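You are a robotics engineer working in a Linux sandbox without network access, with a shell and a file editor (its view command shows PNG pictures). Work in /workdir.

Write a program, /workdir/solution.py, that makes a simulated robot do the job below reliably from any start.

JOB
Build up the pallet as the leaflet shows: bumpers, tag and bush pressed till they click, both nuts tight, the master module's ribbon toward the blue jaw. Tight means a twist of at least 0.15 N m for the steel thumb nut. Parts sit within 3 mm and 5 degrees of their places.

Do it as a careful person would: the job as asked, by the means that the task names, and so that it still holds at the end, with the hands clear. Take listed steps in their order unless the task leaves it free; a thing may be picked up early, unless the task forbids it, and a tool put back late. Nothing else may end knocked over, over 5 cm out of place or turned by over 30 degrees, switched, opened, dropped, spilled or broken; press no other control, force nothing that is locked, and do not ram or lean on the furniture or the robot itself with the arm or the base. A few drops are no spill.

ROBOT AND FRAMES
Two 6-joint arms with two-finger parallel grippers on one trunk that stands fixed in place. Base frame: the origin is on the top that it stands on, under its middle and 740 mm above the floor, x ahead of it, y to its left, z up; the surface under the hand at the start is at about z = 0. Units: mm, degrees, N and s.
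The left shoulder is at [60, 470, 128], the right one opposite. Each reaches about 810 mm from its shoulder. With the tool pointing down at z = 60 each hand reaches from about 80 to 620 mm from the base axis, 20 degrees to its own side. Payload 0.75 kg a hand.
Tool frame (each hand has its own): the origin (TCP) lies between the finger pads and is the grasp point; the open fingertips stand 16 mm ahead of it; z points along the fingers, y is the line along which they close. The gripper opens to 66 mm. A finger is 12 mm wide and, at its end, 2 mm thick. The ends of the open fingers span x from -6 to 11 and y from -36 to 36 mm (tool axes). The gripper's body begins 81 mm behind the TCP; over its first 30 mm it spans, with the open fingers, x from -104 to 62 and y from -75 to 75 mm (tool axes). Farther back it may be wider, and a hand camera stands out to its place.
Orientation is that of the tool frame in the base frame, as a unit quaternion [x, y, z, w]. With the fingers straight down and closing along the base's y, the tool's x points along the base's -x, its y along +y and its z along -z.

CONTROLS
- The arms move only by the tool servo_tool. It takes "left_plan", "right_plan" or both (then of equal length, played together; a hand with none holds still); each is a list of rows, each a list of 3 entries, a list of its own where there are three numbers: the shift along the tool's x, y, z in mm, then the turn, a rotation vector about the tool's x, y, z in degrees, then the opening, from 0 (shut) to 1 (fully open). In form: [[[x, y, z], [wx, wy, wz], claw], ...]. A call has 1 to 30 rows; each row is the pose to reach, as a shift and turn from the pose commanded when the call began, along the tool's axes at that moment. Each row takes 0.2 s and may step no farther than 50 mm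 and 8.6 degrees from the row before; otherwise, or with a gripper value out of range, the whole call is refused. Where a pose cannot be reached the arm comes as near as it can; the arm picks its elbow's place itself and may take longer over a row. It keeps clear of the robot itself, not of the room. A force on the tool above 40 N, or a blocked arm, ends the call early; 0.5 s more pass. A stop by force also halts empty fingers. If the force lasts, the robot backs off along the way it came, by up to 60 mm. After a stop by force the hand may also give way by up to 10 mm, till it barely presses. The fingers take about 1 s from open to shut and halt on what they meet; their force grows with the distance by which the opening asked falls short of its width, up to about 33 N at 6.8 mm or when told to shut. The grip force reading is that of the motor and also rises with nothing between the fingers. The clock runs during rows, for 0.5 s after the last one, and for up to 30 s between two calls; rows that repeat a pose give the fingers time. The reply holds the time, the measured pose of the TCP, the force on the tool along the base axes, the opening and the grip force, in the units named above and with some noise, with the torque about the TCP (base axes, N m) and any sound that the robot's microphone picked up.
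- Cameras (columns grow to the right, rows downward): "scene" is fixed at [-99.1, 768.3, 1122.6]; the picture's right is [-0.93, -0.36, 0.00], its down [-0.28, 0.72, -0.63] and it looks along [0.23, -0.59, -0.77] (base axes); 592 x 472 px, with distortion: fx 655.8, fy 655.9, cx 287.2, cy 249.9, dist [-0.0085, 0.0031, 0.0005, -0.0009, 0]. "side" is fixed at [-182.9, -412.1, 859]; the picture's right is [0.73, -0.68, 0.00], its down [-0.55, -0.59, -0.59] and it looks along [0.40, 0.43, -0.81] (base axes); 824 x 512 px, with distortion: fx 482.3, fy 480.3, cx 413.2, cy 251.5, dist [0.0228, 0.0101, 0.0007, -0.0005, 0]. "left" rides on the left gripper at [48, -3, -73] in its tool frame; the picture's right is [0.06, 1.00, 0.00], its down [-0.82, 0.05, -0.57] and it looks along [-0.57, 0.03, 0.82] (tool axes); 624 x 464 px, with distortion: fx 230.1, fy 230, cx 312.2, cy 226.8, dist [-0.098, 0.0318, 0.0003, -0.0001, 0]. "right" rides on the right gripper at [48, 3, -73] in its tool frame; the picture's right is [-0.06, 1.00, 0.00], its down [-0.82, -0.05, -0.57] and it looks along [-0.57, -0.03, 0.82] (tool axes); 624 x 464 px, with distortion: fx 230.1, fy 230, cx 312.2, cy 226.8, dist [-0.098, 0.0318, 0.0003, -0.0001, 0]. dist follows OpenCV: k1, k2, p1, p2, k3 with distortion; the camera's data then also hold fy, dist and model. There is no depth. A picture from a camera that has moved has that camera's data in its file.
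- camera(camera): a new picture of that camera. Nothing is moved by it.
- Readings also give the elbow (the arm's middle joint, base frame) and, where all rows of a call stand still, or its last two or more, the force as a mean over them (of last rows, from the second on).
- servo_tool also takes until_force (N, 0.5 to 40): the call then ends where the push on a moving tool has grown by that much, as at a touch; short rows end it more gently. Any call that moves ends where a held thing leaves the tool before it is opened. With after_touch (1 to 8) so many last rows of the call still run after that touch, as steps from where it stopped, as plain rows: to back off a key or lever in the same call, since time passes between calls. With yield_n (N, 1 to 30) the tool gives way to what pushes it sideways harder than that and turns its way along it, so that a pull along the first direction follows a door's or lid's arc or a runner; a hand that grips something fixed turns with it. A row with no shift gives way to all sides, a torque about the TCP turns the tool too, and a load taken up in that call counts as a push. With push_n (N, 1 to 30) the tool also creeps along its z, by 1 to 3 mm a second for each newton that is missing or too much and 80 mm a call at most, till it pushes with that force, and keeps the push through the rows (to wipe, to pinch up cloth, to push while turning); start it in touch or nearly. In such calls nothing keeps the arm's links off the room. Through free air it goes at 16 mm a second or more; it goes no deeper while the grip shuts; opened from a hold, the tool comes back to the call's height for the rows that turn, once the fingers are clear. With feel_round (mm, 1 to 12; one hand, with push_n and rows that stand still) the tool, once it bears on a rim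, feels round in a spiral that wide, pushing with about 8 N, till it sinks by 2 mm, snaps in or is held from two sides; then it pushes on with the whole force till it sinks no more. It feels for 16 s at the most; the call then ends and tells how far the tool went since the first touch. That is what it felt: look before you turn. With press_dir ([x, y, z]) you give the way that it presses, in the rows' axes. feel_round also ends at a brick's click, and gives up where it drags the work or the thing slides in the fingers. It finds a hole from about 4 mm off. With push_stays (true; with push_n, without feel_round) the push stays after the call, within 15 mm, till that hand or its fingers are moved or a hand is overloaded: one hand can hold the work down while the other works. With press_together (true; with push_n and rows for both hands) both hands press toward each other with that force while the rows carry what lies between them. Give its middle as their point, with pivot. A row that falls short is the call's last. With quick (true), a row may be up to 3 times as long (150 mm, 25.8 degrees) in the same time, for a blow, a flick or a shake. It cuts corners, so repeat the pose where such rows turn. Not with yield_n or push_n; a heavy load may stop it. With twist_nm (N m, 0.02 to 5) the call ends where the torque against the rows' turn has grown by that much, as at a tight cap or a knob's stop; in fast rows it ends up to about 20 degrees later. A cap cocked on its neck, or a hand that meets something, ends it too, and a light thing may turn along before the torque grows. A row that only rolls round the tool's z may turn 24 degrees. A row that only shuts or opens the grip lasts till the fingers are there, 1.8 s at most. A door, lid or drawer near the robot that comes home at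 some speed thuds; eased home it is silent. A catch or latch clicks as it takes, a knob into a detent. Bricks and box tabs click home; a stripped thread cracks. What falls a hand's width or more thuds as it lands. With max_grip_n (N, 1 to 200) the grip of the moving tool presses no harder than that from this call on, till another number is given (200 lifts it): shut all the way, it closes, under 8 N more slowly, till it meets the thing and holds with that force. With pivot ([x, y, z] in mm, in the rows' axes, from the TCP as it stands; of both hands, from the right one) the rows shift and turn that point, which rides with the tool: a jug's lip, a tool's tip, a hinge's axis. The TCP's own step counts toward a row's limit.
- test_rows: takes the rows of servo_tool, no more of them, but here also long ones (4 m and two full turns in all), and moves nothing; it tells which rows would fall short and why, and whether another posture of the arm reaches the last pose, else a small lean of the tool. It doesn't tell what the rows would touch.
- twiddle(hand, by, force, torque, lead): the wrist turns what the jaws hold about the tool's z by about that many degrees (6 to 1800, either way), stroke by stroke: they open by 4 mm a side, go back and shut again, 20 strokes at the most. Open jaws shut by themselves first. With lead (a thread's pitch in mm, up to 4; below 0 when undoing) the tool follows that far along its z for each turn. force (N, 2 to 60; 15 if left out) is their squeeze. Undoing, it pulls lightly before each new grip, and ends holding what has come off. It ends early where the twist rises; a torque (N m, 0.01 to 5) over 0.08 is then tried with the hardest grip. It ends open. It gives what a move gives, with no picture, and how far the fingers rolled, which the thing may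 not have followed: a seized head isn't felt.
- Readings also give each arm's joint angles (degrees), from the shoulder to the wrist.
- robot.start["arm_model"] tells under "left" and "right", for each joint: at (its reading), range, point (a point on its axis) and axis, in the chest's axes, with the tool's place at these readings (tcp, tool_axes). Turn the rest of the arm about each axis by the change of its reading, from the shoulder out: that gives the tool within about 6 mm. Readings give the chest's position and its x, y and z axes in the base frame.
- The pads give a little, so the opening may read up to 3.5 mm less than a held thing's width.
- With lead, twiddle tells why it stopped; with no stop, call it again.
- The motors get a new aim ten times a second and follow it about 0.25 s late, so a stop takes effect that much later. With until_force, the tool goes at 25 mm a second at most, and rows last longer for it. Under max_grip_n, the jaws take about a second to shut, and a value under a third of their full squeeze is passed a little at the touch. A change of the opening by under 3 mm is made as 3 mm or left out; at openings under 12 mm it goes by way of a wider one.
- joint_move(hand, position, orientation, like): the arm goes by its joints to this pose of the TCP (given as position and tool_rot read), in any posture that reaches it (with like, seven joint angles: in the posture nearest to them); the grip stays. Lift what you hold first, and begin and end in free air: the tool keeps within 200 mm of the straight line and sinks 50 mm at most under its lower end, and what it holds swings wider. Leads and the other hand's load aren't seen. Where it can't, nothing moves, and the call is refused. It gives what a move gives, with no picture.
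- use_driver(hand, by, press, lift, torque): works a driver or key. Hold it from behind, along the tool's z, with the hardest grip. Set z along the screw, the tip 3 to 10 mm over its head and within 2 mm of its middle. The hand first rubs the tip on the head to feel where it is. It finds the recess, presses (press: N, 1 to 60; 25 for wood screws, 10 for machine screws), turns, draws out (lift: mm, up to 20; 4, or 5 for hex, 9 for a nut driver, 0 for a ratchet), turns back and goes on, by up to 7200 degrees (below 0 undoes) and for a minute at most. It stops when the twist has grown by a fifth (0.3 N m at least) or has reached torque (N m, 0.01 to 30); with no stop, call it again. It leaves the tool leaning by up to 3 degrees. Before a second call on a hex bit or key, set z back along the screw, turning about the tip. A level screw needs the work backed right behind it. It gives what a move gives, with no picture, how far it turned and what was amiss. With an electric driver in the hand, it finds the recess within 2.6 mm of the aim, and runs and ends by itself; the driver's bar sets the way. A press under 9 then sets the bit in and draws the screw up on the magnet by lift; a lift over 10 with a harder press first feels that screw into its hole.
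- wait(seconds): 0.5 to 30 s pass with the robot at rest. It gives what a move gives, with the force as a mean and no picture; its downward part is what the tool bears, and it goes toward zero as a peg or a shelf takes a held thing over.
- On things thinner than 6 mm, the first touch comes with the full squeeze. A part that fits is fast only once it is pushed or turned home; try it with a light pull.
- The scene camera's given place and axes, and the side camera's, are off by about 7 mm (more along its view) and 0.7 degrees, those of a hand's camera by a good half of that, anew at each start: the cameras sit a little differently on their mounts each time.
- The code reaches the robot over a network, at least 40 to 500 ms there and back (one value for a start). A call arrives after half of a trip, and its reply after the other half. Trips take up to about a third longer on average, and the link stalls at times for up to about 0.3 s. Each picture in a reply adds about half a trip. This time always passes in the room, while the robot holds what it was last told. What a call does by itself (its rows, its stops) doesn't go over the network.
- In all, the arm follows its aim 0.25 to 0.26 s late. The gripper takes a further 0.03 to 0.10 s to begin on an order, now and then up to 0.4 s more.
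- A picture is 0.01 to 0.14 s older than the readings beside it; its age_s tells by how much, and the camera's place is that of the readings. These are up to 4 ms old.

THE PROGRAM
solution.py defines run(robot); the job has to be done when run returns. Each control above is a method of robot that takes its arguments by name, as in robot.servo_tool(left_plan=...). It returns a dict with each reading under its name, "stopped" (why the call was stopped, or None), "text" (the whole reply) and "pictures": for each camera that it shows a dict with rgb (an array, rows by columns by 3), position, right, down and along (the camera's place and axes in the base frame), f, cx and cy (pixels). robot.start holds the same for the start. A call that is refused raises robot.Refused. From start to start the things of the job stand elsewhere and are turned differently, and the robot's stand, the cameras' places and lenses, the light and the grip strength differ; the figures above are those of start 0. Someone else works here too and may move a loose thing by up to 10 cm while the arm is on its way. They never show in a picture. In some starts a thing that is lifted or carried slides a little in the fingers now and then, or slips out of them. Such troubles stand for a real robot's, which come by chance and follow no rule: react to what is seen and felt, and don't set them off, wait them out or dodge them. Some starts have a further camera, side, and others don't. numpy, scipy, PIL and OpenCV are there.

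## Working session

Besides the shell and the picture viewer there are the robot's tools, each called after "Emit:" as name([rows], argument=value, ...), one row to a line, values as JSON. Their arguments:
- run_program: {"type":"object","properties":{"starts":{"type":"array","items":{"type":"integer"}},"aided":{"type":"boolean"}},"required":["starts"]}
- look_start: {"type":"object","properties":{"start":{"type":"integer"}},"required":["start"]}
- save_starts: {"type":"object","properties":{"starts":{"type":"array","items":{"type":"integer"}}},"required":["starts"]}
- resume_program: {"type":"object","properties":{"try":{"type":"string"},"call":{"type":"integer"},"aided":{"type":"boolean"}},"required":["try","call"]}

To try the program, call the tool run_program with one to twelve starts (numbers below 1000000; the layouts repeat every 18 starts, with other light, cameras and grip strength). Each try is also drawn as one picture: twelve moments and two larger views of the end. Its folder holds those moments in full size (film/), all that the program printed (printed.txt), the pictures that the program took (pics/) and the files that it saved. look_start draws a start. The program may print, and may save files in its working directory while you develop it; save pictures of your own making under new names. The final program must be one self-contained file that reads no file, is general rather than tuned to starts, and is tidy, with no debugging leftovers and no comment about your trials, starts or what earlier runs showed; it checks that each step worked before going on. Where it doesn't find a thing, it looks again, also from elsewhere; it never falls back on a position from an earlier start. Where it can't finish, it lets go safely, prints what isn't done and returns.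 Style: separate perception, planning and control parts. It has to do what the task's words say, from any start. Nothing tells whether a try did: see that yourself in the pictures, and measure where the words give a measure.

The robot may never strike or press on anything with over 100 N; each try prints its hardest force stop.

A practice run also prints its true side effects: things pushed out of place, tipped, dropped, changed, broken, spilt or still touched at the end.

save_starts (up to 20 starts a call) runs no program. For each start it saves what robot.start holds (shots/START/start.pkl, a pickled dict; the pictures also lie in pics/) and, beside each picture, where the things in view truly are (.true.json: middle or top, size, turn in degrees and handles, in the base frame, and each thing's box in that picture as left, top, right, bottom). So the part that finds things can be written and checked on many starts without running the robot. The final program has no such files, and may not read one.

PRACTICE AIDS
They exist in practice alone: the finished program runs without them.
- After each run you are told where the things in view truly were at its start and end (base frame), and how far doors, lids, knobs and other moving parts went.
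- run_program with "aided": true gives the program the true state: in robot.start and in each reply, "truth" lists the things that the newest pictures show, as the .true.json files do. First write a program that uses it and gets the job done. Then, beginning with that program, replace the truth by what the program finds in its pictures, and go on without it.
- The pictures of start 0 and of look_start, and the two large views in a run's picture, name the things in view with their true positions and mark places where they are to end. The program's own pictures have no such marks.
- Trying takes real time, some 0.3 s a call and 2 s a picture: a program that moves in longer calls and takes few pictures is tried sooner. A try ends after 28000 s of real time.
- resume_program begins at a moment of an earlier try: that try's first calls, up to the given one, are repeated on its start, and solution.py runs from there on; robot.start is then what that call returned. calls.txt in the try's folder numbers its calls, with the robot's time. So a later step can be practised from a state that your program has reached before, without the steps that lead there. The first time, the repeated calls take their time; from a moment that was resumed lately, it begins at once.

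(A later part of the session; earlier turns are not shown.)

Emit:
run_program(starts=[37,47,48,49,50,51,52,53,54,55,56,57], aided=true)

```text
start 37: the program ran to its end; ended at 1280 s after 849 calls; force stops 0; side effects: none; picture: runs/038_start37/film.png
truly, at the start (base frame, mm): switch target middle [217.0, -113.0, 10.0], turned 13.0 degrees; spacer pillar middle [289.0, 414.0, 14.0], turned -92.0 degrees; spacer pillar middle [253.0, -274.0, 14.0], turned -77.0 degrees; nest plate middle [350.0, 342.0, 13.0], turned -92.0 degrees; nest insert middle [286.0, -113.0, 11.0], turned -77.0 degrees; jaw block middle [301.0, -182.0, 15.0], turned -77.0 degrees; master module middle [316.0, -247.0, 18.0], turned 103.0 degrees; lens sleeve middle [285.0, 284.0, 16.0], turned -92.0 degrees; corner bumper middle [224.0, 416.0, 11.0], turned -92.0 degrees; corner bumper middle [190.0, -288.0, 11.0], turned -77.0 degrees; corner bumper middle [222.0, 358.0, 11.0], turned -92.0 degrees; corner bumper middle [177.0, -232.0, 11.0], turned -77.0 degrees; steel thumb nut middle [287.0, 354.0, 12.0], turned -92.0 degrees; steel thumb nut middle [240.0, -216.0, 12.0], turned -77.0 degrees; data tag middle [220.0, 296.0, 11.0], turned -92.0 degrees; sleeve bush middle [164.0, -171.0, 11.0], turned -77.0 degrees
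truly, at the end (base frame, mm): switch target middle [212.0, 79.0, 20.0], turned 90.0 degrees; spacer pillar middle [270.0, 162.0, 24.0], turned -93.0 degrees; spacer pillar middle [269.0, 46.0, 24.0], turned -78.0 degrees; nest plate middle [270.0, 104.0, 42.0], turned -90.0 degrees; nest insert middle [270.0, 116.0, 49.0], turned -90.0 degrees; jaw block middle [271.0, 85.0, 52.0], turned -90.0 degrees; master module middle [270.0, 116.0, 66.0], turned -90.0 degrees; lens sleeve middle [327.0, 104.0, 29.0], turned -92.0 degrees; corner bumper middle [336.0, 170.0, 21.0], turned -47.0 degrees; corner bumper middle [335.0, 38.0, 21.0], turned -81.0 degrees; corner bumper middle [203.0, 39.0, 21.0], turned -122.0 degrees; corner bumper middle [204.0, 171.0, 21.0], turned 43.0 degrees; steel thumb nut middle [270.0, 162.0, 49.0], turned -119.0 degrees; steel thumb nut middle [269.0, 46.0, 49.0], turned -102.0 degrees; data tag middle [212.0, 131.0, 21.0], turned -108.0 degrees; sleeve bush middle [328.0, 104.0, 21.0], turned -66.0 degrees
Trying again: the nest plate slipped out of the fingers
Trying again: the steel thumb nut isn't where it was seen
The pallet is built up.

start 47: the program ran to its end; ended at 1287 s after 775 calls; force stops 0; side effects: none; picture: runs/038_start47/film.png
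truly, at the start (base frame, mm): switch target middle [259.0, -93.0, 10.0], turned 17.0 degrees; spacer pillar middle [328.0, 468.0, 14.0], turned -95.0 degrees; spacer pillar middle [307.0, -251.0, 14.0], turned -73.0 degrees; nest plate middle [385.0, 393.0, 13.0], turned -95.0 degrees; nest insert middle [328.0, -88.0, 11.0], turned -73.0 degrees; jaw block middle [348.0, -155.0, 15.0], turned -73.0 degrees; master module middle [368.0, -219.0, 18.0], turned 107.0 degrees; lens sleeve middle [317.0, 338.0, 16.0], turned -95.0 degrees; corner bumper middle [263.0, 473.0, 11.0], turned -95.0 degrees; corner bumper middle [245.0, -270.0, 11.0], turned -73.0 degrees; corner bumper middle [258.0, 415.0, 11.0], turned -95.0 degrees; corner bumper middle [228.0, -214.0, 11.0], turned -73.0 degrees; steel thumb nut middle [323.0, 408.0, 12.0], turned -95.0 degrees; steel thumb nut middle [290.0, -193.0, 12.0], turned -73.0 degrees; data tag middle [253.0, 354.0, 11.0], turned -95.0 degrees; sleeve bush middle [210.0, -155.0, 11.0], turned -73.0 degrees
truly, at the end (base frame, mm): switch target middle [212.0, 78.0, 20.0], turned 91.0 degrees; spacer pillar middle [269.0, 163.0, 24.0], turned -95.0 degrees; spacer pillar middle [271.0, 47.0, 24.0], turned -73.0 degrees; nest plate middle [270.0, 104.0, 42.0], turned -89.0 degrees; nest insert middle [270.0, 116.0, 49.0], turned 91.0 degrees; jaw block middle [270.0, 86.0, 52.0], turned -89.0 degrees; master module middle [269.0, 116.0, 66.0], turned -89.0 degrees; lens sleeve middle [327.0, 106.0, 29.0], turned -94.0 degrees; corner bumper middle [203.0, 170.0, 21.0], turned -95.0 degrees; corner bumper middle [334.0, 172.0, 21.0], turned 33.0 degrees; corner bumper middle [205.0, 37.0, 21.0], turned -94.0 degrees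; corner bumper middle [337.0, 40.0, 21.0], turned -73.0 degrees; steel thumb nut middle [269.0, 163.0, 49.0], turned -121.0 degrees; steel thumb nut middle [271.0, 47.0, 49.0], turned -101.0 degrees; data tag middle [211.0, 130.0, 21.0], turned -125.0 degrees; sleeve bush middle [328.0, 106.0, 21.0], turned 18.0 degrees
The pallet is built up.

start 48: the program ran to its end; ended at 757 s after 431 calls; force stops 0; side effects: none; picture: runs/038_start48/film.png
truly, at the start (base frame, mm): switch target middle [312.0, -215.0, 10.0], turned -28.0 degrees; spacer pillar middle [243.0, 369.0, 14.0], turned -85.0 degrees; spacer pillar middle [235.0, -361.0, 14.0], turned -118.0 degrees; nest plate middle [312.0, 305.0, 13.0], turned -85.0 degrees; nest insert middle [364.0, -259.0, 11.0], turned -118.0 degrees; jaw block middle [332.0, -321.0, 15.0], turned -118.0 degrees; master module middle [301.0, -381.0, 18.0], turned 62.0 degrees; lens sleeve middle [254.0, 240.0, 16.0], turned -85.0 degrees; corner bumper middle [179.0, 364.0, 11.0], turned -85.0 degrees; corner bumper middle [178.0, -331.0, 11.0], turned -118.0 degrees; corner bumper middle [183.0, 306.0, 11.0], turned -85.0 degrees; corner bumper middle [205.0, -280.0, 11.0], turned -118.0 degrees; steel thumb nut middle [248.0, 309.0, 12.0], turned -85.0 degrees; steel thumb nut middle [263.0, -308.0, 12.0], turned -118.0 degrees; data tag middle [189.0, 244.0, 11.0], turned -85.0 degrees; sleeve bush middle [233.0, -225.0, 11.0], turned -118.0 degrees
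truly, at the end (base frame, mm): switch target middle [218.0, -26.0, 20.0], turned -90.0 degrees; spacer pillar middle [276.0, 58.0, 24.0], turned -83.0 degrees; spacer pillar middle [276.0, -58.0, 24.0], turned -117.0 degrees; nest plate middle [312.0, 305.0, 13.0], turned -85.0 degrees; nest insert middle [364.0, -259.0, 11.0], turned -118.0 degrees; jaw block middle [332.0, -321.0, 15.0], turned -118.0 degrees; master module middle [301.0, -381.0, 18.0], turned 62.0 degrees; lens sleeve middle [254.0, 240.0, 16.0], turned -85.0 degrees; corner bumper middle [209.0, 66.0, 21.0], turned 108.0 degrees; corner bumper middle [342.0, -66.0, 21.0], turned 168.0 degrees; corner bumper middle [341.0, 66.0, 21.0], turned -93.0 degrees; corner bumper middle [210.0, -66.0, 21.0], turned -102.0 degrees; steel thumb nut middle [248.0, 309.0, 12.0], turned -85.0 degrees; steel thumb nut middle [263.0, -308.0, 12.0], turned -118.0 degrees; data tag middle [218.0, 26.0, 21.0], turned -85.0 degrees; sleeve bush middle [334.0, 0.0, 21.0], turned -118.0 degrees
Trying again: the corner bumper isn't where it was seen
Trying again: the spacer pillar at (-58, 0) doesn't sit in its place
Giving up: a spacer pillar is missing
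Not done: spacer pillar at (-58, 0), nest plate at (0, 0), steel thumb nut at (-58, 0), steel thumb nut at (58, 0), nest insert at (-11.75, 0), jaw block at (19.25, 0), master module at (-11.75, 0), lens sleeve at (0, 58)

start 49: the program ran to its end; ended at 972 s after 667 calls; force stops 0; side effects: none; picture: runs/038_start49/film.png
truly, at the start (base frame, mm): switch target middle [154.0, -146.0, 10.0], turned 0.0 degrees; spacer pillar middle [240.0, 345.0, 14.0], turned -77.0 degrees; spacer pillar middle [154.0, -311.0, 14.0], turned -90.0 degrees; nest plate middle [317.0, 291.0, 13.0], turned -77.0 degrees; nest insert middle [221.0, -160.0, 11.0], turned -90.0 degrees; jaw block middle [221.0, -230.0, 15.0], turned -90.0 degrees; master module middle [221.0, -297.0, 18.0], turned 90.0 degrees; lens sleeve middle [269.0, 219.0, 16.0], turned -77.0 degrees; corner bumper middle [177.0, 331.0, 11.0], turned -77.0 degrees; corner bumper middle [89.0, -311.0, 11.0], turned -90.0 degrees; corner bumper middle [189.0, 275.0, 11.0], turned -77.0 degrees; corner bumper middle [89.0, -253.0, 11.0], turned -90.0 degrees; steel thumb nut middle [253.0, 287.0, 12.0], turned -77.0 degrees; steel thumb nut middle [154.0, -251.0, 12.0], turned -90.0 degrees; data tag middle [203.0, 214.0, 11.0], turned -77.0 degrees; sleeve bush middle [89.0, -191.0, 11.0], turned -90.0 degrees
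truly, at the end (base frame, mm): switch target middle [164.0, -26.0, 20.0], turned -90.0 degrees; spacer pillar middle [222.0, 57.0, 24.0], turned -78.0 degrees; spacer pillar middle [221.0, -58.0, 24.0], turned 180.0 degrees; nest plate middle [223.0, -1.0, 42.0], turned -90.0 degrees; nest insert middle [223.0, 12.0, 49.0], turned -90.0 degrees; jaw block middle [223.0, -19.0, 52.0], turned -90.0 degrees; master module middle [223.0, 12.0, 66.0], turned -90.0 degrees; lens sleeve middle [280.0, -1.0, 29.0], turned -77.0 degrees; corner bumper middle [289.0, 65.0, 21.0], turned -3.0 degrees; corner bumper middle [288.0, -67.0, 21.0], turned 149.0 degrees; corner bumper middle [157.0, 66.0, 21.0], turned -108.0 degrees; corner bumper middle [156.0, -66.0, 21.0], turned -91.0 degrees; steel thumb nut middle [222.0, 58.0, 49.0], turned -103.0 degrees; steel thumb nut middle [222.0, -58.0, 49.0], turned -113.0 degrees; data tag middle [164.0, 26.0, 21.0], turned -93.0 degrees; sleeve bush middle [280.0, -1.0, 21.0], turned -90.0 degrees
The pallet is built up.

start 50: the program ran to its end; ended at 1352 s after 761 calls; force stops 0; side effects: none; picture: runs/038_start50/film.png
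truly, at the start (base frame, mm): switch target middle [255.0, -123.0, 10.0], turned -31.0 degrees; spacer pillar middle [277.0, 466.0, 14.0], turned -97.0 degrees; spacer pillar middle [171.0, -265.0, 14.0], turned -121.0 degrees; nest plate middle [330.0, 389.0, 13.0], turned -97.0 degrees; nest insert middle [305.0, -170.0, 11.0], turned -121.0 degrees; jaw block middle [269.0, -230.0, 15.0], turned -121.0 degrees; master module middle [235.0, -288.0, 18.0], turned 59.0 degrees; lens sleeve middle [260.0, 337.0, 16.0], turned -97.0 degrees; corner bumper middle [212.0, 474.0, 11.0], turned -97.0 degrees; corner bumper middle [115.0, -232.0, 11.0], turned -121.0 degrees; corner bumper middle [205.0, 417.0, 11.0], turned -97.0 degrees; corner bumper middle [145.0, -182.0, 11.0], turned -121.0 degrees; steel thumb nut middle [269.0, 406.0, 12.0], turned -97.0 degrees; steel thumb nut middle [202.0, -213.0, 12.0], turned -121.0 degrees; data tag middle [197.0, 355.0, 11.0], turned -97.0 degrees; sleeve bush middle [176.0, -129.0, 11.0], turned -121.0 degrees
truly, at the end (base frame, mm): switch target middle [213.0, 78.0, 20.0], turned -91.0 degrees; spacer pillar middle [272.0, 161.0, 24.0], turned -100.0 degrees; spacer pillar middle [270.0, 44.0, 24.0], turned -121.0 degrees; nest plate middle [271.0, 102.0, 42.0], turned -91.0 degrees; nest insert middle [272.0, 114.0, 49.0], turned 89.0 degrees; jaw block middle [271.0, 83.0, 52.0], turned 89.0 degrees; master module middle [272.0, 114.0, 66.0], turned -91.0 degrees; lens sleeve middle [329.0, 101.0, 29.0], turned -99.0 degrees; corner bumper middle [338.0, 167.0, 21.0], turned -54.0 degrees; corner bumper middle [204.0, 38.0, 21.0], turned -122.0 degrees; corner bumper middle [336.0, 35.0, 21.0], turned -114.0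 degrees; corner bumper middle [206.0, 170.0, 21.0], turned -92.0 degrees; steel thumb nut middle [272.0, 161.0, 49.0], turned -124.0 degrees; steel thumb nut middle [270.0, 45.0, 49.0], turned -146.0 degrees; data tag middle [214.0, 130.0, 21.0], turned 141.0 degrees; sleeve bush middle [329.0, 101.0, 21.0], turned -107.0 degrees
The pallet is built up.

start 51: the program ran to its end; ended at 1186 s after 769 calls; force stops 0; side effects: none; picture: runs/038_start51/film.png
truly, at the start (base frame, mm): switch target middle [249.0, -308.0, 10.0], turned 19.0 degrees; spacer pillar middle [197.0, 246.0, 14.0], turned -69.0 degrees; spacer pillar middle [301.0, -465.0, 14.0], turned -71.0 degrees; nest plate middle [281.0, 203.0, 13.0], turned -69.0 degrees; nest insert middle [317.0, -301.0, 11.0], turned -71.0 degrees; jaw block middle [339.0, -368.0, 15.0], turned -71.0 degrees; master module middle [361.0, -431.0, 18.0], turned 109.0 degrees; lens sleeve middle [244.0, 125.0, 16.0], turned -69.0 degrees; corner bumper middle [136.0, 223.0, 11.0], turned -69.0 degrees; corner bumper middle [240.0, -485.0, 11.0], turned -71.0 degrees; corner bumper middle [157.0, 169.0, 11.0], turned -69.0 degrees; corner bumper middle [221.0, -430.0, 11.0], turned -71.0 degrees; steel thumb nut middle [219.0, 190.0, 12.0], turned -69.0 degrees; steel thumb nut middle [282.0, -408.0, 12.0], turned -71.0 degrees; data tag middle [179.0, 111.0, 11.0], turned -69.0 degrees; sleeve bush middle [201.0, -372.0, 11.0], turned -71.0 degrees
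truly, at the end (base frame, mm): switch target middle [216.0, -128.0, 20.0], turned -90.0 degrees; spacer pillar middle [275.0, -45.0, 24.0], turned -69.0 degrees; spacer pillar middle [273.0, -161.0, 24.0], turned -73.0 degrees; nest plate middle [275.0, -102.0, 42.0], turned -90.0 degrees; nest insert middle [275.0, -90.0, 49.0], turned -91.0 degrees; jaw block middle [275.0, -122.0, 52.0], turned -90.0 degrees; master module middle [273.0, -95.0, 69.0], turned -91.0 degrees; lens sleeve middle [244.0, 125.0, 16.0], turned -69.0 degrees; corner bumper middle [209.0, -36.0, 21.0], turned -70.0 degrees; corner bumper middle [340.0, -169.0, 21.0], turned -87.0 degrees; corner bumper middle [341.0, -37.0, 21.0], turned -73.0 degrees; corner bumper middle [208.0, -168.0, 21.0], turned 138.0 degrees; steel thumb nut middle [275.0, -45.0, 49.0], turned -91.0 degrees; steel thumb nut middle [274.0, -161.0, 49.0], turned -96.0 degrees; data tag middle [216.0, -77.0, 21.0], turned -74.0 degrees; sleeve bush middle [332.0, -103.0, 21.0], turned -85.0 degrees
Trying again: the master module slipped out of the fingers
Giving up: a master module is missing
Not done: master module at (-11.75, 0), lens sleeve at (0, 58)

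start 52: the program ran to its end; ended at 1355 s after 783 calls; force stops 0; side effects: none; picture: runs/038_start52/film.png
truly, at the start (base frame, mm): switch target middle [286.0, -202.0, 10.0], turned -2.0 degrees; spacer pillar middle [216.0, 290.0, 14.0], turned -115.0 degrees; spacer pillar middle [281.0, -367.0, 14.0], turned -92.0 degrees; nest plate middle [244.0, 200.0, 13.0], turned -115.0 degrees; nest insert middle [352.0, -218.0, 11.0], turned -92.0 degrees; jaw block middle [351.0, -288.0, 15.0], turned -92.0 degrees; master module middle [349.0, -355.0, 18.0], turned 88.0 degrees; lens sleeve middle [161.0, 172.0, 16.0], turned -115.0 degrees; corner bumper middle [157.0, 317.0, 11.0], turned -115.0 degrees; corner bumper middle [216.0, -365.0, 11.0], turned -92.0 degrees; corner bumper middle [132.0, 265.0, 11.0], turned -115.0 degrees; corner bumper middle [218.0, -307.0, 11.0], turned -92.0 degrees; steel thumb nut middle [191.0, 236.0, 12.0], turned -115.0 degrees; steel thumb nut middle [283.0, -307.0, 12.0], turned -92.0 degrees; data tag middle [106.0, 208.0, 11.0], turned -115.0 degrees; sleeve bush middle [220.0, -245.0, 11.0], turned -92.0 degrees
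truly, at the end (base frame, mm): switch target middle [164.0, -82.0, 20.0], turned -91.0 degrees; spacer pillar middle [221.0, -114.0, 24.0], turned 81.0 degrees; spacer pillar middle [222.0, 1.0, 24.0], turned -93.0 degrees; nest plate middle [222.0, -57.0, 42.0], turned -91.0 degrees; nest insert middle [222.0, -45.0, 49.0], turned -90.0 degrees; jaw block middle [222.0, -77.0, 52.0], turned -91.0 degrees; master module middle [223.0, -44.0, 66.0], turned -90.0 degrees; lens sleeve middle [280.0, -57.0, 29.0], turned -106.0 degrees; corner bumper middle [288.0, 9.0, 21.0], turned -38.0 degrees; corner bumper middle [287.0, -123.0, 21.0], turned -123.0 degrees; corner bumper middle [156.0, 10.0, 21.0], turned -147.0 degrees; corner bumper middle [155.0, -122.0, 21.0], turned -60.0 degrees; steel thumb nut middle [221.0, -115.0, 49.0], turned 8.0 degrees; steel thumb nut middle [222.0, 1.0, 49.0], turned -115.0 degrees; data tag middle [164.0, -30.0, 21.0], turned -116.0 degrees; sleeve bush middle [280.0, -57.0, 21.0], turned -92.0 degrees
Trying again: the spacer pillar isn't where it was seen
The pallet is built up.

start 53: the program ran to its end; ended at 1188 s after 747 calls; force stops 0; side effects: none; picture: runs/038_start53/film.png
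truly, at the start (base frame, mm): switch target middle [152.0, -156.0, 10.0], turned 20.0 degrees; spacer pillar middle [324.0, 420.0, 14.0], turned -118.0 degrees; spacer pillar middle [208.0, -311.0, 14.0], turned -70.0 degrees; nest plate middle [346.0, 328.0, 13.0], turned -118.0 degrees; nest insert middle [220.0, -148.0, 11.0], turned -70.0 degrees; jaw block middle [244.0, -213.0, 15.0], turned -70.0 degrees; master module middle [267.0, -276.0, 18.0], turned 110.0 degrees; lens sleeve middle [262.0, 305.0, 16.0], turned -118.0 degrees; corner bumper middle [267.0, 451.0, 11.0], turned -118.0 degrees; corner bumper middle [147.0, -334.0, 11.0], turned -70.0 degrees; corner bumper middle [239.0, 400.0, 11.0], turned -118.0 degrees; corner bumper middle [128.0, -279.0, 11.0], turned -70.0 degrees; steel thumb nut middle [296.0, 367.0, 12.0], turned -118.0 degrees; steel thumb nut middle [188.0, -255.0, 12.0], turned -70.0 degrees; data tag middle [210.0, 345.0, 11.0], turned -118.0 degrees; sleeve bush middle [106.0, -221.0, 11.0], turned -70.0 degrees
truly, at the end (base frame, mm): switch target middle [211.0, 30.0, 20.0], turned 90.0 degrees; spacer pillar middle [270.0, 113.0, 24.0], turned -118.0 degrees; spacer pillar middle [269.0, -2.0, 24.0], turned -70.0 degrees; nest plate middle [269.0, 56.0, 42.0], turned -90.0 degrees; nest insert middle [269.0, 67.0, 49.0], turned -90.0 degrees; jaw block middle [270.0, 36.0, 52.0], turned -90.0 degrees; master module middle [270.0, 67.0, 66.0], turned -90.0 degrees; lens sleeve middle [327.0, 54.0, 29.0], turned -118.0 degrees; corner bumper middle [202.0, -10.0, 21.0], turned -121.0 degrees; corner bumper middle [334.0, -11.0, 21.0], turned -160.0 degrees; corner bumper middle [335.0, 121.0, 21.0], turned -119.0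 degrees; corner bumper middle [203.0, 122.0, 21.0], turned -74.0 degrees; steel thumb nut middle [269.0, 113.0, 49.0], turned -143.0 degrees; steel thumb nut middle [269.0, -3.0, 49.0], turned -93.0 degrees; data tag middle [211.0, 82.0, 21.0], turned 137.0 degrees; sleeve bush middle [327.0, 55.0, 21.0], turned 6.0 degrees
The pallet is built up.

start 54: the program ran to its end; ended at 1060 s after 654 calls; force stops 0; side effects: none; picture: runs/038_start54/film.png
truly, at the start (base frame, mm): switch target middle [201.0, -188.0, 10.0], turned 17.0 degrees; spacer pillar middle [269.0, 376.0, 14.0], turned -70.0 degrees; spacer pillar middle [249.0, -346.0, 14.0], turned -73.0 degrees; nest plate middle [352.0, 331.0, 13.0], turned -70.0 degrees; nest insert middle [269.0, -183.0, 11.0], turned -73.0 degrees; jaw block middle [290.0, -249.0, 15.0], turned -73.0 degrees; master module middle [310.0, -313.0, 18.0], turned 107.0 degrees; lens sleeve middle [313.0, 254.0, 16.0], turned -70.0 degrees; corner bumper middle [208.0, 354.0, 11.0], turned -70.0 degrees; corner bumper middle [187.0, -365.0, 11.0], turned -73.0 degrees; corner bumper middle [228.0, 299.0, 11.0], turned -70.0 degrees; corner bumper middle [170.0, -309.0, 11.0], turned -73.0 degrees; steel thumb nut middle [289.0, 320.0, 12.0], turned -70.0 degrees; steel thumb nut middle [232.0, -288.0, 12.0], turned -73.0 degrees; data tag middle [249.0, 241.0, 11.0], turned -70.0 degrees; sleeve bush middle [152.0, -250.0, 11.0], turned -73.0 degrees
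truly, at the end (base frame, mm): switch target middle [214.0, -24.0, 20.0], turned 89.0 degrees; spacer pillar middle [274.0, 59.0, 24.0], turned -73.0 degrees; spacer pillar middle [272.0, -57.0, 24.0], turned -75.0 degrees; nest plate middle [273.0, 1.0, 42.0], turned -91.0 degrees; nest insert middle [274.0, 13.0, 49.0], turned -91.0 degrees; jaw block middle [273.0, -19.0, 52.0], turned -91.0 degrees; master module middle [274.0, 14.0, 66.0], turned -91.0 degrees; lens sleeve middle [332.0, 0.0, 29.0], turned -73.0 degrees; corner bumper middle [340.0, 65.0, 21.0], turned -42.0 degrees; corner bumper middle [206.0, -64.0, 21.0], turned 75.0 degrees; corner bumper middle [208.0, 68.0, 21.0], turned -103.0 degrees; corner bumper middle [338.0, -67.0, 21.0], turned -121.0 degrees; steel thumb nut middle [274.0, 59.0, 49.0], turned -99.0 degrees; steel thumb nut middle [272.0, -57.0, 49.0], turned -100.0 degrees; data tag middle [216.0, 28.0, 21.0], turned -87.0 degrees; sleeve bush middle [331.0, 0.0, 21.0], turned -77.0 degrees
The pallet is built up.

start 55: the program ran to its end; ended at 1258 s after 807 calls; force stops 0; side effects: none; picture: runs/038_start55/film.png
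truly, at the start (base frame, mm): switch target middle [217.0, -113.0, 10.0], turned 13.0 degrees; spacer pillar middle [289.0, 414.0, 14.0], turned -92.0 degrees; spacer pillar middle [253.0, -274.0, 14.0], turned -77.0 degrees; nest plate middle [350.0, 342.0, 13.0], turned -92.0 degrees; nest insert middle [286.0, -113.0, 11.0], turned -77.0 degrees; jaw block middle [301.0, -182.0, 15.0], turned -77.0 degrees; master module middle [316.0, -247.0, 18.0], turned 103.0 degrees; lens sleeve middle [285.0, 284.0, 16.0], turned -92.0 degrees; corner bumper middle [224.0, 416.0, 11.0], turned -92.0 degrees; corner bumper middle [190.0, -288.0, 11.0], turned -77.0 degrees; corner bumper middle [222.0, 358.0, 11.0], turned -92.0 degrees; corner bumper middle [177.0, -232.0, 11.0], turned -77.0 degrees; steel thumb nut middle [287.0, 354.0, 12.0], turned -92.0 degrees; steel thumb nut middle [240.0, -216.0, 12.0], turned -77.0 degrees; data tag middle [220.0, 296.0, 11.0], turned -92.0 degrees; sleeve bush middle [164.0, -171.0, 11.0], turned -77.0 degrees
truly, at the end (base frame, mm): switch target middle [212.0, 79.0, 20.0], turned 90.0 degrees; spacer pillar middle [269.0, 163.0, 24.0], turned -92.0 degrees; spacer pillar middle [270.0, 47.0, 24.0], turned -78.0 degrees; nest plate middle [269.0, 104.0, 42.0], turned -90.0 degrees; nest insert middle [270.0, 116.0, 49.0], turned 89.0 degrees; jaw block middle [270.0, 85.0, 52.0], turned -90.0 degrees; master module middle [269.0, 116.0, 66.0], turned -91.0 degrees; lens sleeve middle [327.0, 105.0, 29.0], turned -92.0 degrees; corner bumper middle [336.0, 171.0, 21.0], turned -46.0 degrees; corner bumper middle [204.0, 39.0, 21.0], turned -48.0 degrees; corner bumper middle [336.0, 39.0, 21.0], turned -98.0 degrees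; corner bumper middle [204.0, 171.0, 21.0], turned -2.0 degrees; steel thumb nut middle [270.0, 163.0, 49.0], turned -111.0 degrees; steel thumb nut middle [270.0, 47.0, 49.0], turned -102.0 degrees; data tag middle [212.0, 131.0, 21.0], turned -108.0 degrees; sleeve bush middle [328.0, 105.0, 21.0], turned -65.0 degrees
Trying again: the nest insert isn't where it was seen
The pallet is built up.

start 56: the program ran to its end; ended at 1047 s after 689 calls; force stops 0; side effects: none; picture: runs/038_start56/film.png
truly, at the start (base frame, mm): switch target middle [249.0, -205.0, 10.0], turned 6.0 degrees; spacer pillar middle [165.0, 294.0, 14.0], turned -68.0 degrees; spacer pillar middle [267.0, -369.0, 14.0], turned -84.0 degrees; nest plate middle [250.0, 253.0, 13.0], turned -68.0 degrees; nest insert middle [317.0, -213.0, 11.0], turned -84.0 degrees; jaw block middle [325.0, -282.0, 15.0], turned -84.0 degrees; master module middle [333.0, -349.0, 18.0], turned 96.0 degrees; lens sleeve middle [214.0, 174.0, 16.0], turned -68.0 degrees; corner bumper middle [105.0, 270.0, 11.0], turned -68.0 degrees; corner bumper middle [203.0, -377.0, 11.0], turned -84.0 degrees; corner bumper middle [127.0, 216.0, 11.0], turned -68.0 degrees; corner bumper middle [196.0, -319.0, 11.0], turned -84.0 degrees; steel thumb nut middle [188.0, 239.0, 12.0], turned -68.0 degrees; steel thumb nut middle [261.0, -310.0, 12.0], turned -84.0 degrees; data tag middle [150.0, 159.0, 11.0], turned -68.0 degrees; sleeve bush middle [189.0, -257.0, 11.0], turned -84.0 degrees
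truly, at the end (base frame, mm): switch target middle [167.0, -79.0, 20.0], turned 89.0 degrees; spacer pillar middle [225.0, 4.0, 24.0], turned -65.0 degrees; spacer pillar middle [224.0, -112.0, 24.0], turned -86.0 degrees; nest plate middle [225.0, -54.0, 42.0], turned -91.0 degrees; nest insert middle [225.0, -42.0, 49.0], turned -91.0 degrees; jaw block middle [225.0, -73.0, 52.0], turned -90.0 degrees; master module middle [225.0, -42.0, 66.0], turned -91.0 degrees; lens sleeve middle [283.0, -55.0, 29.0], turned -70.0 degrees; corner bumper middle [159.0, 13.0, 21.0], turned -69.0 degrees; corner bumper middle [290.0, -120.0, 21.0], turned -144.0 degrees; corner bumper middle [291.0, 12.0, 21.0], turned -68.0 degrees; corner bumper middle [158.0, -119.0, 21.0], turned -54.0 degrees; steel thumb nut middle [224.0, -112.0, 49.0], turned 119.0 degrees; steel thumb nut middle [225.0, 4.0, 49.0], turned -108.0 degrees; data tag middle [167.0, -27.0, 21.0], turned -69.0 degrees; sleeve bush middle [283.0, -54.0, 21.0], turned -81.0 degrees
Trying again: the corner bumper isn't where it was seen
Trying again: the steel thumb nut isn't where it was seen
The pallet is built up.

start 57: the program ran to its end; ended at 1407 s after 789 calls; force stops 0; side effects: none; picture: runs/038_start57/film.png
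truly, at the start (base frame, mm): switch target middle [239.0, -94.0, 10.0], turned 7.0 degrees; spacer pillar middle [331.0, 481.0, 14.0], turned -102.0 degrees; spacer pillar middle [258.0, -258.0, 14.0], turned -83.0 degrees; nest plate middle [379.0, 400.0, 13.0], turned -102.0 degrees; nest insert middle [307.0, -101.0, 11.0], turned -83.0 degrees; jaw block middle [315.0, -171.0, 15.0], turned -83.0 degrees; master module middle [323.0, -238.0, 18.0], turned 97.0 degrees; lens sleeve middle [305.0, 354.0, 16.0], turned -102.0 degrees; corner bumper middle [268.0, 494.0, 11.0], turned -102.0 degrees; corner bumper middle [193.0, -266.0, 11.0], turned -83.0 degrees; corner bumper middle [256.0, 437.0, 11.0], turned -102.0 degrees; corner bumper middle [186.0, -208.0, 11.0], turned -83.0 degrees; steel thumb nut middle [319.0, 423.0, 12.0], turned -102.0 degrees; steel thumb nut middle [251.0, -198.0, 12.0], turned -83.0 degrees; data tag middle [244.0, 377.0, 11.0], turned -102.0 degrees; sleeve bush middle [179.0, -146.0, 11.0], turned -83.0 degrees
truly, at the end (base frame, mm): switch target middle [216.0, 78.0, 20.0], turned 89.0 degrees; spacer pillar middle [274.0, 161.0, 24.0], turned -104.0 degrees; spacer pillar middle [273.0, 45.0, 24.0], turned -85.0 degrees; nest plate middle [273.0, 102.0, 42.0], turned -91.0 degrees; nest insert middle [274.0, 114.0, 49.0], turned -90.0 degrees; jaw block middle [273.0, 83.0, 52.0], turned -90.0 degrees; master module middle [273.0, 113.0, 66.0], turned -90.0 degrees; lens sleeve middle [331.0, 103.0, 29.0], turned -103.0 degrees; corner bumper middle [208.0, 170.0, 21.0], turned -103.0 degrees; corner bumper middle [339.0, 36.0, 21.0], turned -88.0 degrees; corner bumper middle [207.0, 38.0, 21.0], turned -118.0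 degrees; corner bumper middle [340.0, 168.0, 21.0], turned 6.0 degrees; steel thumb nut middle [274.0, 161.0, 49.0], turned -127.0 degrees; steel thumb nut middle [273.0, 45.0, 49.0], turned -109.0 degrees; data tag middle [216.0, 129.0, 21.0], turned -72.0 degrees; sleeve bush middle [331.0, 102.0, 21.0], turned -74.0 degrees
The pallet is built up.
```

```bash
cd /workdir && tail -n 42 runs/038_start48/trace.txt | cut -c1-260; echo ------; tail -n 30 runs/038_start51/trace.txt | cut -c1-260
```

```text
349 found 
351 found 
353 found 
355 found 
357 found 
359 found 
361 found 
363 found 
365 found 
367 found 
370 found 
372 found 
374 found 
376 found 
378 found 
380 found 
382 found 
384 found 
386 found 
389 found 
391 found 
393 found 
395 found 
397 found 
399 found 
401 found 
403 found 
405 found 
407 found 
409 found 
411 found 
414 found 
416 found 
418 found 
420 found 
422 found 
424 found 
426 found 
428 found 
430 found 
430 PRINT Giving up: a spacer pillar is missing
431 PRINT Not done: spacer pillar at (-58, 0), nest plate at (0, 0), steel thumb nut at (-58, 0), steel thumb nut at (58, 0), nest insert at (-11.75, 0), jaw block at (19.25, 0), master module at (-11.75, 0), lens sleeve at (0, 58)
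------
712 found 
714 found 
716 found 
718 found 
720 found 
722 found 
724 found 
727 found 
729 found 
731 found 
733 found 
735 found 
737 found 
739 found 
741 found 
743 found 
745 found 
747 found 
749 found 
752 found 
754 found 
756 found 
758 found 
760 found 
762 found 
764 found 
766 found 
768 found 
768 PRINT Giving up: a master module is missing
769 PRINT Not done: master module at (-11.75, 0), lens sleeve at (0, 58)
```

```bash
cd /workdir && cat src/80_builder.py src/47_workplace.py
```

```text
# ======================================================================================
# The job
# ======================================================================================

SIDES = {"left": 1, "right": -1}


class DeadEnd(Exception):
    """The job can't go on."""


class Builder:
    SWEEP = ((320, 0), (215, 0), (185, 14))     # x and lean of views that cover the table's depth
    SPARE_MOVES = 14    # within one stage, for searching and for trying again

    def __init__(self, robot):
        start = robot.start
        chest = np.array(start["chest position"], float)
        chains = {side: Chain(start["arm_model"][side], chest) for side in SIDES}
        mounts = {}
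        for side in SIDES:
            rotation = Rotation.from_quat(start[side + "_tool_rot"]).as_matrix()
            tool = pose(start[side + "_position"], rotation)
            mounts[side] = inverse(tool) @ Picture(start["pictures"][side]).given
        self.calibration = Calibration(chains, mounts)
        self.workplace = Workplace(self.calibration)
        self.planner = Planner(self.workplace, chains)
        self.hands = {side: Hand(Arm(robot, side, chains[side], self.calibration), self.workplace)
                      for side in SIDES}
        self.out = set(SIDES)       # the hands that aren't parked
        self.stages = leaflet()
        self.done = set()

    # ---- the two hands

    def park(self, side):
        hand = self.hands[side]
        hand.travel(hand_pose((280, 430 * SIDES[side], 170), 0))
        self.out.discard(side)

    def hand(self, side):
        """A hand, with the other one out of its way."""
        for other in self.out - {side}:
            self.park(other)
        self.out.add(side)
        return self.hands[side]

    def view_from(self, side, goal):
        hand = self.hand(side)
        hand.travel(goal, FULL_OPENING)
        return hand.arm.look()

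    # ---- finding the pallet and the parts

    def overviews(self):
        for x in (260, 200, 320):
            for y in (40, -40, 150, -150):
                yield self.view_from("left" if y > 0 else "right", hand_pose((x, y, 200), 0))

    def locate_pallet(self, first_views):
        for view in itertools.chain(first_views, self.overviews()):
            fit = find_pallet(view, self.workplace.base_shape)
            if fit:
                return fit.placed
        raise DeadEnd("the pallet isn't to be seen")

    def regain_pallet(self):
        if not any(self.workplace.find_pallet_anew(view) for view in self.overviews()):
            raise DeadEnd("the pallet isn't to be seen")

    def calibrate(self, side):
        """Looks at the pallet from several sides, to learn where the hand truly is."""
        chain, centre = self.hands[side].arm.chain, self.workplace.pallet[:3, 3]
        heading = chain.heading(centre)
        out, across, up = turn((0, 0, heading)).T
        centre = centre - out * max(chain.span(centre) - 500, 0)
        shape, seen, missed = self.workplace.base_shape, [], []
        for reach, height, roll, lean in ((10, 150, 0, 0 * out), (-60, 130, 0, -20 * across),
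                                          (0, 110, 90, 18 * out), (10, 100, -90, -18 * out),
                                          (-20, 100, 150 * SIDES[side], 5 * across)):
            view = self.view_from(side, hand_pose(centre + reach * out + height * up,
                                                  heading + roll, lean))
            found = seen and view.sight_pallet(shape) or view.seek_pallet(shape)
            (seen if found else missed).append(view)
        seen += [view for view in missed if seen and view.sight_pallet(shape)]
        trace("calibrated", side, len(seen), self.calibration._own(side), self.calibration.values[-3:])  #dev
        if len(seen) < 3:
            raise DeadEnd("the {} hand doesn't see the pallet".format(side))
        return seen

    def survey(self, side):
        """Notes the parts that lie on one side of the pallet."""
        y, found = self.workplace.pallet[1, 3] + 300 * SIDES[side], []
        for x, lean in self.SWEEP:
            view = self.view_from(side, hand_pose((x, y, 170), 0, (0, lean, 0)))
            found += self.workplace.see_parts(view, KINDS)
        if found:
            x, y, _ = np.median([part.position for part in found], axis=0)
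            self.workplace.see_parts(self.view_from(side, hand_pose((x + 15, y, 130), 0)), KINDS)

    def get_bearings(self, start):
        views = [hand.arm.view_in(start) for hand in self.hands.values()]
        for view in views:
            view.sight_fingers()
        self.calibration.expect_pallet(self.locate_pallet(views))
        views = []
        for side in SIDES:
            views += self.calibrate(side)
            self.survey(side)
        self.workplace.see_table(views)
        self.workplace.homes = list(self.workplace.loose)
        trace("loose", [(p.kind.name[-6:], p.position, p.support) for p in self.workplace.loose])  #dev

    def search_views(self):
        """Views from where the hands are, then from all over the table."""
        for side in list(self.out):
            x, y, _ = self.hands[side].arm.tool[:3, 3]
            for yaw in (0, 70 * SIDES[side]):
                yield self.view_from(side, off_mast(hand_pose((x, y, 140), yaw)))
        for height, yaw in ((150, 0), (110, 25)):
            for y in (300, 150, 450, 0, -150, -300, -450):
                for x, lean in self.SWEEP:
                    yield self.view_from("left" if y >= 0 else "right",
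                                         hand_pose((x, y, height), yaw, (0, lean, 0)))

    def search(self, kind):
        """Looks for one more part of this kind. If it may have toppled, it is examined."""
        workplace, examined = self.workplace, []
        known = len(workplace.parts_of(kind))
        for view in self.search_views():
            if kind is PLATE:
                workplace.see_plate(view)
            elif not kind.falls:
                workplace.see_parts(view, [kind])
            for place in workplace.suspects(view, kind) if kind.falls else ():
                if all(norm(place - old) > 12 for old in examined):
                    examined.append(place)
                    if self.examine(kind, place):
                        break
            if len(workplace.parts_of(kind)) > known:
                return
        raise DeadEnd("a {} is missing".format(kind.name))

    def examine(self, kind, place):
        """Looks at a place from three sides; tells whether a part of this kind lies there."""
        side, tools = self.planner.outlooks(place)
        views = [self.view_from(side, tool) for tool in tools]
        part = self.workplace.identify(views, kind, place) if len(views) > 1 else None
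        if part:
            self.workplace.loose.append(part)
        return bool(part)

    # ---- building

    def mount(self, hand, transfer):
        step, sounds = transfer.step, len(hand.arm.sounds)
        hand.insert(step, transfer.seat_turn)
        hand.let_go()
        self.inspect(hand, step, 6.0 if step.finish == "screw" else 0.0)
        if step.finish is None or step.finish == "click" and hand.clicked(sounds):
            self.done.add(step)

    def finish(self, step):
        """Presses a mounted part till it clicks, or tightens it."""
        side, turn_by = self.planner.stance(step)
        trace("=====", side, "finish", step)  #dev
        hand = self.hand(side)
        if step.finish == "click":
            sounds = len(hand.arm.sounds)
            hand.press(step, turn_by)
            if not hand.clicked(sounds):
                raise Setback("the {} doesn't click".format(step))
        elif not hand.screw(step):
            raise Setback("the {} isn't tight".format(step))
        self.inspect(hand, step)
        self.done.add(step)

    def inspect(self, hand, step, height=0.0):
        """Checks that a step's part sits in its place, or at this height over it."""
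        workplace = self.workplace
        workplace.mounted.setdefault(step, inverse(workplace.pallet) @ workplace.seat(step))
        part = workplace.see_at_seat(hand.look_at(step), step, height)
        checkpoint("truth", hand, step)  #dev
        if part:
            off = twist_between(workplace.seat(step), part.pose)
            if step.finish == "screw" or (norm(off[:2]) < 2.5 and off[2] < 3.5
                                          and tilt_of(part.pose) < 6):
                workplace.mount(step, part.pose)
                return
            workplace.loose.append(part)
        del workplace.mounted[step]
        raise Setback("the {} doesn't sit in its place".format(step))

    def advance(self, steps):
        """Finishes one of these steps, or mounts its part, or brings a part within reach."""
        self.put_back()
        if not self.workplace.pallet_known:
            self.regain_pallet()
        for step in steps:
            if step in self.workplace.mounted:
                return self.finish(step)
        kind = steps[0].kind
        if len(self.workplace.parts_of(kind)) < len(steps):
            return self.search(kind)
        transfer = self.planner.next_transfer(steps)
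        if transfer is None:
            self.workplace.loose.remove(self.workplace.parts_of(kind)[0])
            raise Setback("no hand gets at the {}".format(kind.name))
        trace("=====", transfer.side, transfer.step or ("relay", transfer.spot[:2, 3]), transfer.part.position, transfer.cost)  #dev
        hand = self.hand(transfer.side)
        hand.pick(transfer)
        if transfer.step:
            self.mount(hand, transfer)
        else:
            hand.set_down(transfer.spot)

    def put_back(self):
        """Returns a part that is still held to where it was taken from."""
        for hand in self.hands.values():
            if hand.held:
                hand.set_down(hand.held.origin)

    def build(self):
        for stage in self.stages:
            for _ in range(self.SPARE_MOVES + 3 * len(stage)):
                steps = [step for step in stage if step not in self.done]
                if not steps:
                    break
                checkpoint("state", self)  #dev
                try:
                    self.advance(steps)
                except Setback as setback:
                    print("Trying again:", setback)
            if any(step not in self.workplace.mounted for step in stage):
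                raise DeadEnd("too many setbacks")

    def withdraw(self):
        """Lets go of what is held and takes the hands out of the way."""
        for _ in range(3):
            try:
                self.put_back()
                for side in list(self.out):
                    self.park(side)
                return
            except Setback as setback:
                print("While withdrawing:", setback)


def run(robot):
    builder = Builder(robot)
    try:
        builder.get_bearings(robot.start)
        builder.build()
    except (DeadEnd, Setback, robot.Refused) as reason:
        print("Giving up:", reason)
    builder.withdraw()
    left = [str(step) for stage in builder.stages for step in stage if step not in builder.done]
    print("Not done: " + ", ".join(left) if left else "The pallet is built up.")


# ======================================================================================
# Perception: what is known of the workplace
# ======================================================================================

class Workplace:
    """The pallet with what is mounted on it, the loose parts, and where the table is bare."""

    BARE_CENTRE, BARE_RADIUS, BARE_PITCH = np.array([260.0, 0.0]), 240, 4.0
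    LEAFLET_GAP = 170.0     # the leaflet stands at least this far behind the pallet's middle

    def __init__(self, calibration):
        self.calibration = calibration
        self.base_shape = pallet_shape()
        self.mounted = {}       # the pose of each step's part in the pallet's axes
        self.loose = []
        self.homes = []         # the parts as they stood at first
        self.pallet_known = True
        self.refused = []       # sides and tool poses that have proved bad
        cells = int(2 * self.BARE_RADIUS / self.BARE_PITCH)
        self.bare = np.zeros((cells, cells), bool)

    @property
    def pallet(self):
        return self.calibration.pallet

    def seat(self, step):
        if step.host is None:
            return self.pallet @ step.seat
        return self.pallet @ self.mounted[step.host] @ inverse(step.host.seat) @ step.seat

    def mounted_things(self, *but):
        return [(step.kind.shape, self.pallet @ placed)
                for step, placed in self.mounted.items() if step not in but]

    def things(self, but=None):
        return ([(self.base_shape, self.pallet)] + self.mounted_things()
                + [(part.kind.shape, part.pose) for part in self.loose if part is not but])

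    def over_pallet(self, position, margin=0.0):
        return np.abs(carry(inverse(self.pallet), position)[:2]).max() < 80 + margin

    def within_work(self, position):
        return position[0] < self.pallet[0, 3] + self.LEAFLET_GAP

    def top_along(self, start, end, radius):
        """The height of the highest thing within the radius of a level way."""
        posts = [(part.position, part.kind.radius, part.top) for part in self.loose]
        posts += [((self.pallet @ placed)[:3, 3], step.kind.radius, placed[2, 3] + step.kind.height)
                  for step, placed in self.mounted.items()]
        posts += [(self.pallet[:3, 3], 115, 23)]
        posts += [(carry(self.pallet, (x, 0, 0)), 5, 50) for x in (-58, 58)]
        way, top = end[:2] - start[:2], TRAY_RIM
        for position, size, height in posts:
            share = np.clip((position[:2] - start[:2]) @ way / (way @ way + 1e-6), 0, 1)
            if norm(start[:2] + share * way - position[:2]) < radius + size:
                top = max(top, height)
        return top

    # ---- the pallet and what is on it

    def see_pallet(self, view, extra=()):
        """Follows the pallet, which slides when it is pushed; tells whether it was seen."""
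        for slide in (0.7, 5.0):
            self.calibration.loosen(slide)
            if view.sight_pallet(self.base_shape, self.mounted_things() + list(extra)):
                self.pallet_known = True
                return True
        self.pallet_known = False
        return False

    def find_pallet_anew(self, view):
        """Looks all over a picture for the pallet with what is mounted on it."""
        assembly = pallet_shape()
        for step, placed in self.mounted.items():
            assembly.add(step.kind.shape, placed)
        fit = find_pallet(view, assembly)
        if fit:
            self.calibration.loosen(5.0)
            self.calibration.expect_pallet(fit.placed)
        return bool(fit) and self.see_pallet(view)

    def see_host(self, view, step, extra=()):
        """Measures where the part that carries a step's seat lies within its play."""
        host = step.host
        fit = view.fit(host.kind.shape, self.pallet @ self.mounted[host],
                       variances(0.5, 0.5, 0.2, 0.1, 0.1, 0.5 if host.kind.period else 0.1),
                       self.mounted_things(host) + list(extra))
        trace("host", fit.support, fit.count, twist_between(self.pallet @ host.seat, fit.placed))  #dev
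        if fit.support > host.kind.least and fit.count > 30:
            self.mount(host, fit.placed)

    def mount(self, step, placed):
        local = inverse(self.pallet) @ placed
        yaw = wrap(yaw_of(local), step.kind.period) if step.kind.period else 0.0
        self.mounted[step] = flat_pose(*local[:2, 3], step.seat[2, 3], yaw)

    def see_at_seat(self, view, step, height):
        """The step's part as it is seen at about this height over its seat, or None."""
        kind, things = step.kind, [(self.base_shape, self.pallet)] + self.mounted_things(step)
        spin = 2.0 if kind.period else 0.1
        guess = pose((0, 0, height)) @ self.seat(step)
        close, wide = (view.fit(kind.shape, guess, spread, things)
                       for spread in (variances(0.8, 0.8, 1.2, 1.5, 1.5, spin),
                                      variances(3, 3, 4, 9, 9, 2 * spin)))
        trace("at seat", [(f.support, f.count, twist_between(self.seat(step), f.placed)) for f in (close, wide)])  #dev
        fit = wide if wide.support > max(close.support + 0.15, kind.least + 0.1) else close
        if fit.support > 0.65 * kind.least and (view.has_colours(kind, fit.placed, True)
                                                or view.has_colours(kind, guess, True)):
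            return Part(kind, fit.placed, fit.spread, fit.support)
        return None

    # ---- loose parts

    def parts_of(self, kind):
        return [part for part in self.loose if part.kind is kind]

    def see_parts(self, view, kinds):
        """Notes the parts of these kinds that lie about; returns them."""
        found = [part for part in find_parts(view, kinds) if not self.over_pallet(part.position)
                 and self.within_work(part.position)]
        found = [part for part in found if not any(
            overlap(part, old) and old.kind is not part.kind and old.merit > part.merit
            for old in self.loose)]
        self.loose = found + [old for old in self.loose
                              if not any(overlap(part, old) for part in found)]
        trace("found", [(p.kind.name[-6:], p.support) for p in found])  #dev
        return found

    def see_plate(self, view):
        """Looks for the nest plate, which may have fallen askew, even onto the pallet."""
        others = [part for part in self.loose if part.kind is not PLATE]
        found = [find_plate(view, dot, self.mounted_things())
                 for dot in dots_in(view) if self.within_work(dot)]
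        found = [part for part in found if part] or self.see_parts(view, [PLATE])
        self.loose = others + sorted(found, key=lambda part: part.support)[-1:]

    def floor_at(self, place):
        """The height of what a part that has fallen at this place would lie on."""
        if not self.over_pallet(place):
            return TRAY
        for step, placed in self.mounted.items():
            x, y, _ = np.abs(carry(inverse(self.pallet @ placed), place))
            if step.kind is PLATE and x < PLATE.length / 2 and y < PLATE.breadth / 2:
                return placed[2, 3] + PLATE.face
        return DECK

    def suspects(self, view, kind):
        """Places where the view shows what may be a part of this kind that isn't known yet."""
        def unexplained(place):
            return (self.within_work(place) and self.floor_at(place) == place[2]
                    and clearance([place + (0, 0, kind.height / 2)], self.things()[1:]) > 4)

        def distance(place):
            return norm(place[:2] - view.tool[:2, 3])

        yield from filter(unexplained, [np.r_[part.position[:2], TRAY]
                                        for part in find_parts(view, [kind])])
        for floor in (TRAY, DECK, DECK + PILLAR.height + PLATE.face):
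            places = [place for place in busy_places(view, kind, floor)
                      if unexplained(place) and distance(place) < 130]
            for place in sorted(places[:8], key=distance)[:4]:
                part = self.identify([view], kind, place)
                if part:
                    yield np.r_[part.position[:2], floor]

    def identify(self, views, kind, place):
        near = [thing for thing in self.things() if clearance([place], [thing]) < 35]
        part = identify(views, kind, place, near, (0,) + kind.falls, 1)
        if part is None and len(views) > 1:     # it may be propped against something
            part = identify(views, kind, place, near, (20, 65, 115, 135, 155), 7)
        return part

    def see_again(self, view, part, just_seen=False):
        """Refines a part's pose; tells whether the part is still there."""
        kind, slip = part.kind, 1.0 if just_seen else 4.0
        spread = part.spread + variances(slip, slip, slip / 2, slip / 6, slip / 6,
                                         slip / 2 if kind.period else 0.1)
        fit = view.fit(kind.shape, part.pose, spread, self.things(part))
        trace("again", kind.name, fit.support, fit.count, twist_between(part.pose, fit.placed))  #dev
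        if fit.support < 0.72 and not part.askew:
            rivals = find_parts(view, [kind], part.position[2], part.position, kind.radius + 25)
            if any(rival.support > fit.support + 0.1 and overlap(rival, part)
                   and norm(rival.position[:2] - fit.placed[:2, 3]) > 2 for rival in rivals):
                return False
        if fit.support > 0.9 * kind.least and (part.toppled
                                               or view.has_colours(kind, fit.placed, True)):
            part.pose, part.spread, part.support = fit.placed, fit.spread, fit.support
            return True
        return just_seen and fit.support > 0.55 * kind.least

    def see_held(self, view, held):
        """Measures how a part lies in the fingers; tells whether it is seen there."""
        kind, things = held.kind, self.mounted_things()
        if held.support:
            support = view.support(kind.shape, view.tool @ held.pose, things)
            trace("still", support, held.support)  #dev
            if support > 0.78 * held.support:
                return True
        spin = 0.7 if kind.period else 0.1
        close, wide = (view.fit(kind.shape, view.tool @ held.squared(), spread, things)
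                       for spread in (variances(0.9, 0.4, 0.9, 0.8, 2.5, spin),
                                      variances(3, 0.5, 3, 1.2, 10, spin)))
        fit = wide if wide.support > max(close.support + 0.06, kind.least) else close
        trace("held", [close.support, wide.support], fit.count, twist_between(view.tool @ held.meant, fit.placed))  #dev
        if fit.support < 0.7 * kind.least:
            return False
        held.pose, held.support = inverse(view.tool) @ fit.placed, fit.support
        return True

    def free_places(self, part):
        """Places and yaws that have room for this part, because parts were taken from there."""
        kind, others = part.kind, [other for other in self.loose if other is not part]
        if kind.period:
            return [(home.position, yaw_of(home.pose) + flip) for home in self.homes
                    if home.kind is kind for flip in (0, 180)]
        return [(home.position, yaw) for home in self.homes for yaw in range(0, 360, 30)
                if all(norm((home.position - other.position)[:2])
                       > other.kind.radius + kind.radius + 20 for other in others)]

    # ---- the bare table

    def see_table(self, views):
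        """Marks the cells that show the colour of the table behind the pallet."""
        tops = [TopView(view, 0, self.BARE_PITCH, self.BARE_CENTRE, self.BARE_RADIUS)
                for view in views]
        for top in tops:
            rows, columns = np.nonzero(top.valid)
            places = top.place(rows[:, None], columns[:, None])
            colours = top.image[top.valid]
            tints = colours / (colours.sum(1, keepdims=True) + 1)
            x, y = (places - self.pallet[:2, 3]).T
            beside = (np.abs(x) > 120) & (np.abs(x) < 160) & (np.abs(y) < 70)
            if beside.sum() > 40:
                alike = np.linalg.norm(tints - np.median(tints[beside], axis=0), axis=1) < 0.035
                alike &= colours.sum(1) > 0.65 * np.median(colours[beside].sum(1))
                self.bare[self._cells(places[alike])] = True

    def _cells(self, places):
        cells = np.rint((places - self.BARE_CENTRE + self.BARE_RADIUS) / self.BARE_PITCH)
        cells = cells.astype(int).clip(0, len(self.bare) - 1)
        return cells[..., 1], cells[..., 0]

    def room_at(self, places, but=None):
        """How far the table is bare round these places."""
        bare = cv2.medianBlur(self.bare.astype(np.uint8), 3)
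        room = cv2.distanceTransform(np.pad(bare[1:-1, 1:-1], 1), cv2.DIST_L2, 5)
        room = room[self._cells(places)] * self.BARE_PITCH
        for part in self.loose:
            if part is not but:
                room = np.minimum(room, np.linalg.norm(places - part.position[:2], axis=-1)
                                  - part.kind.radius)
        return room
```

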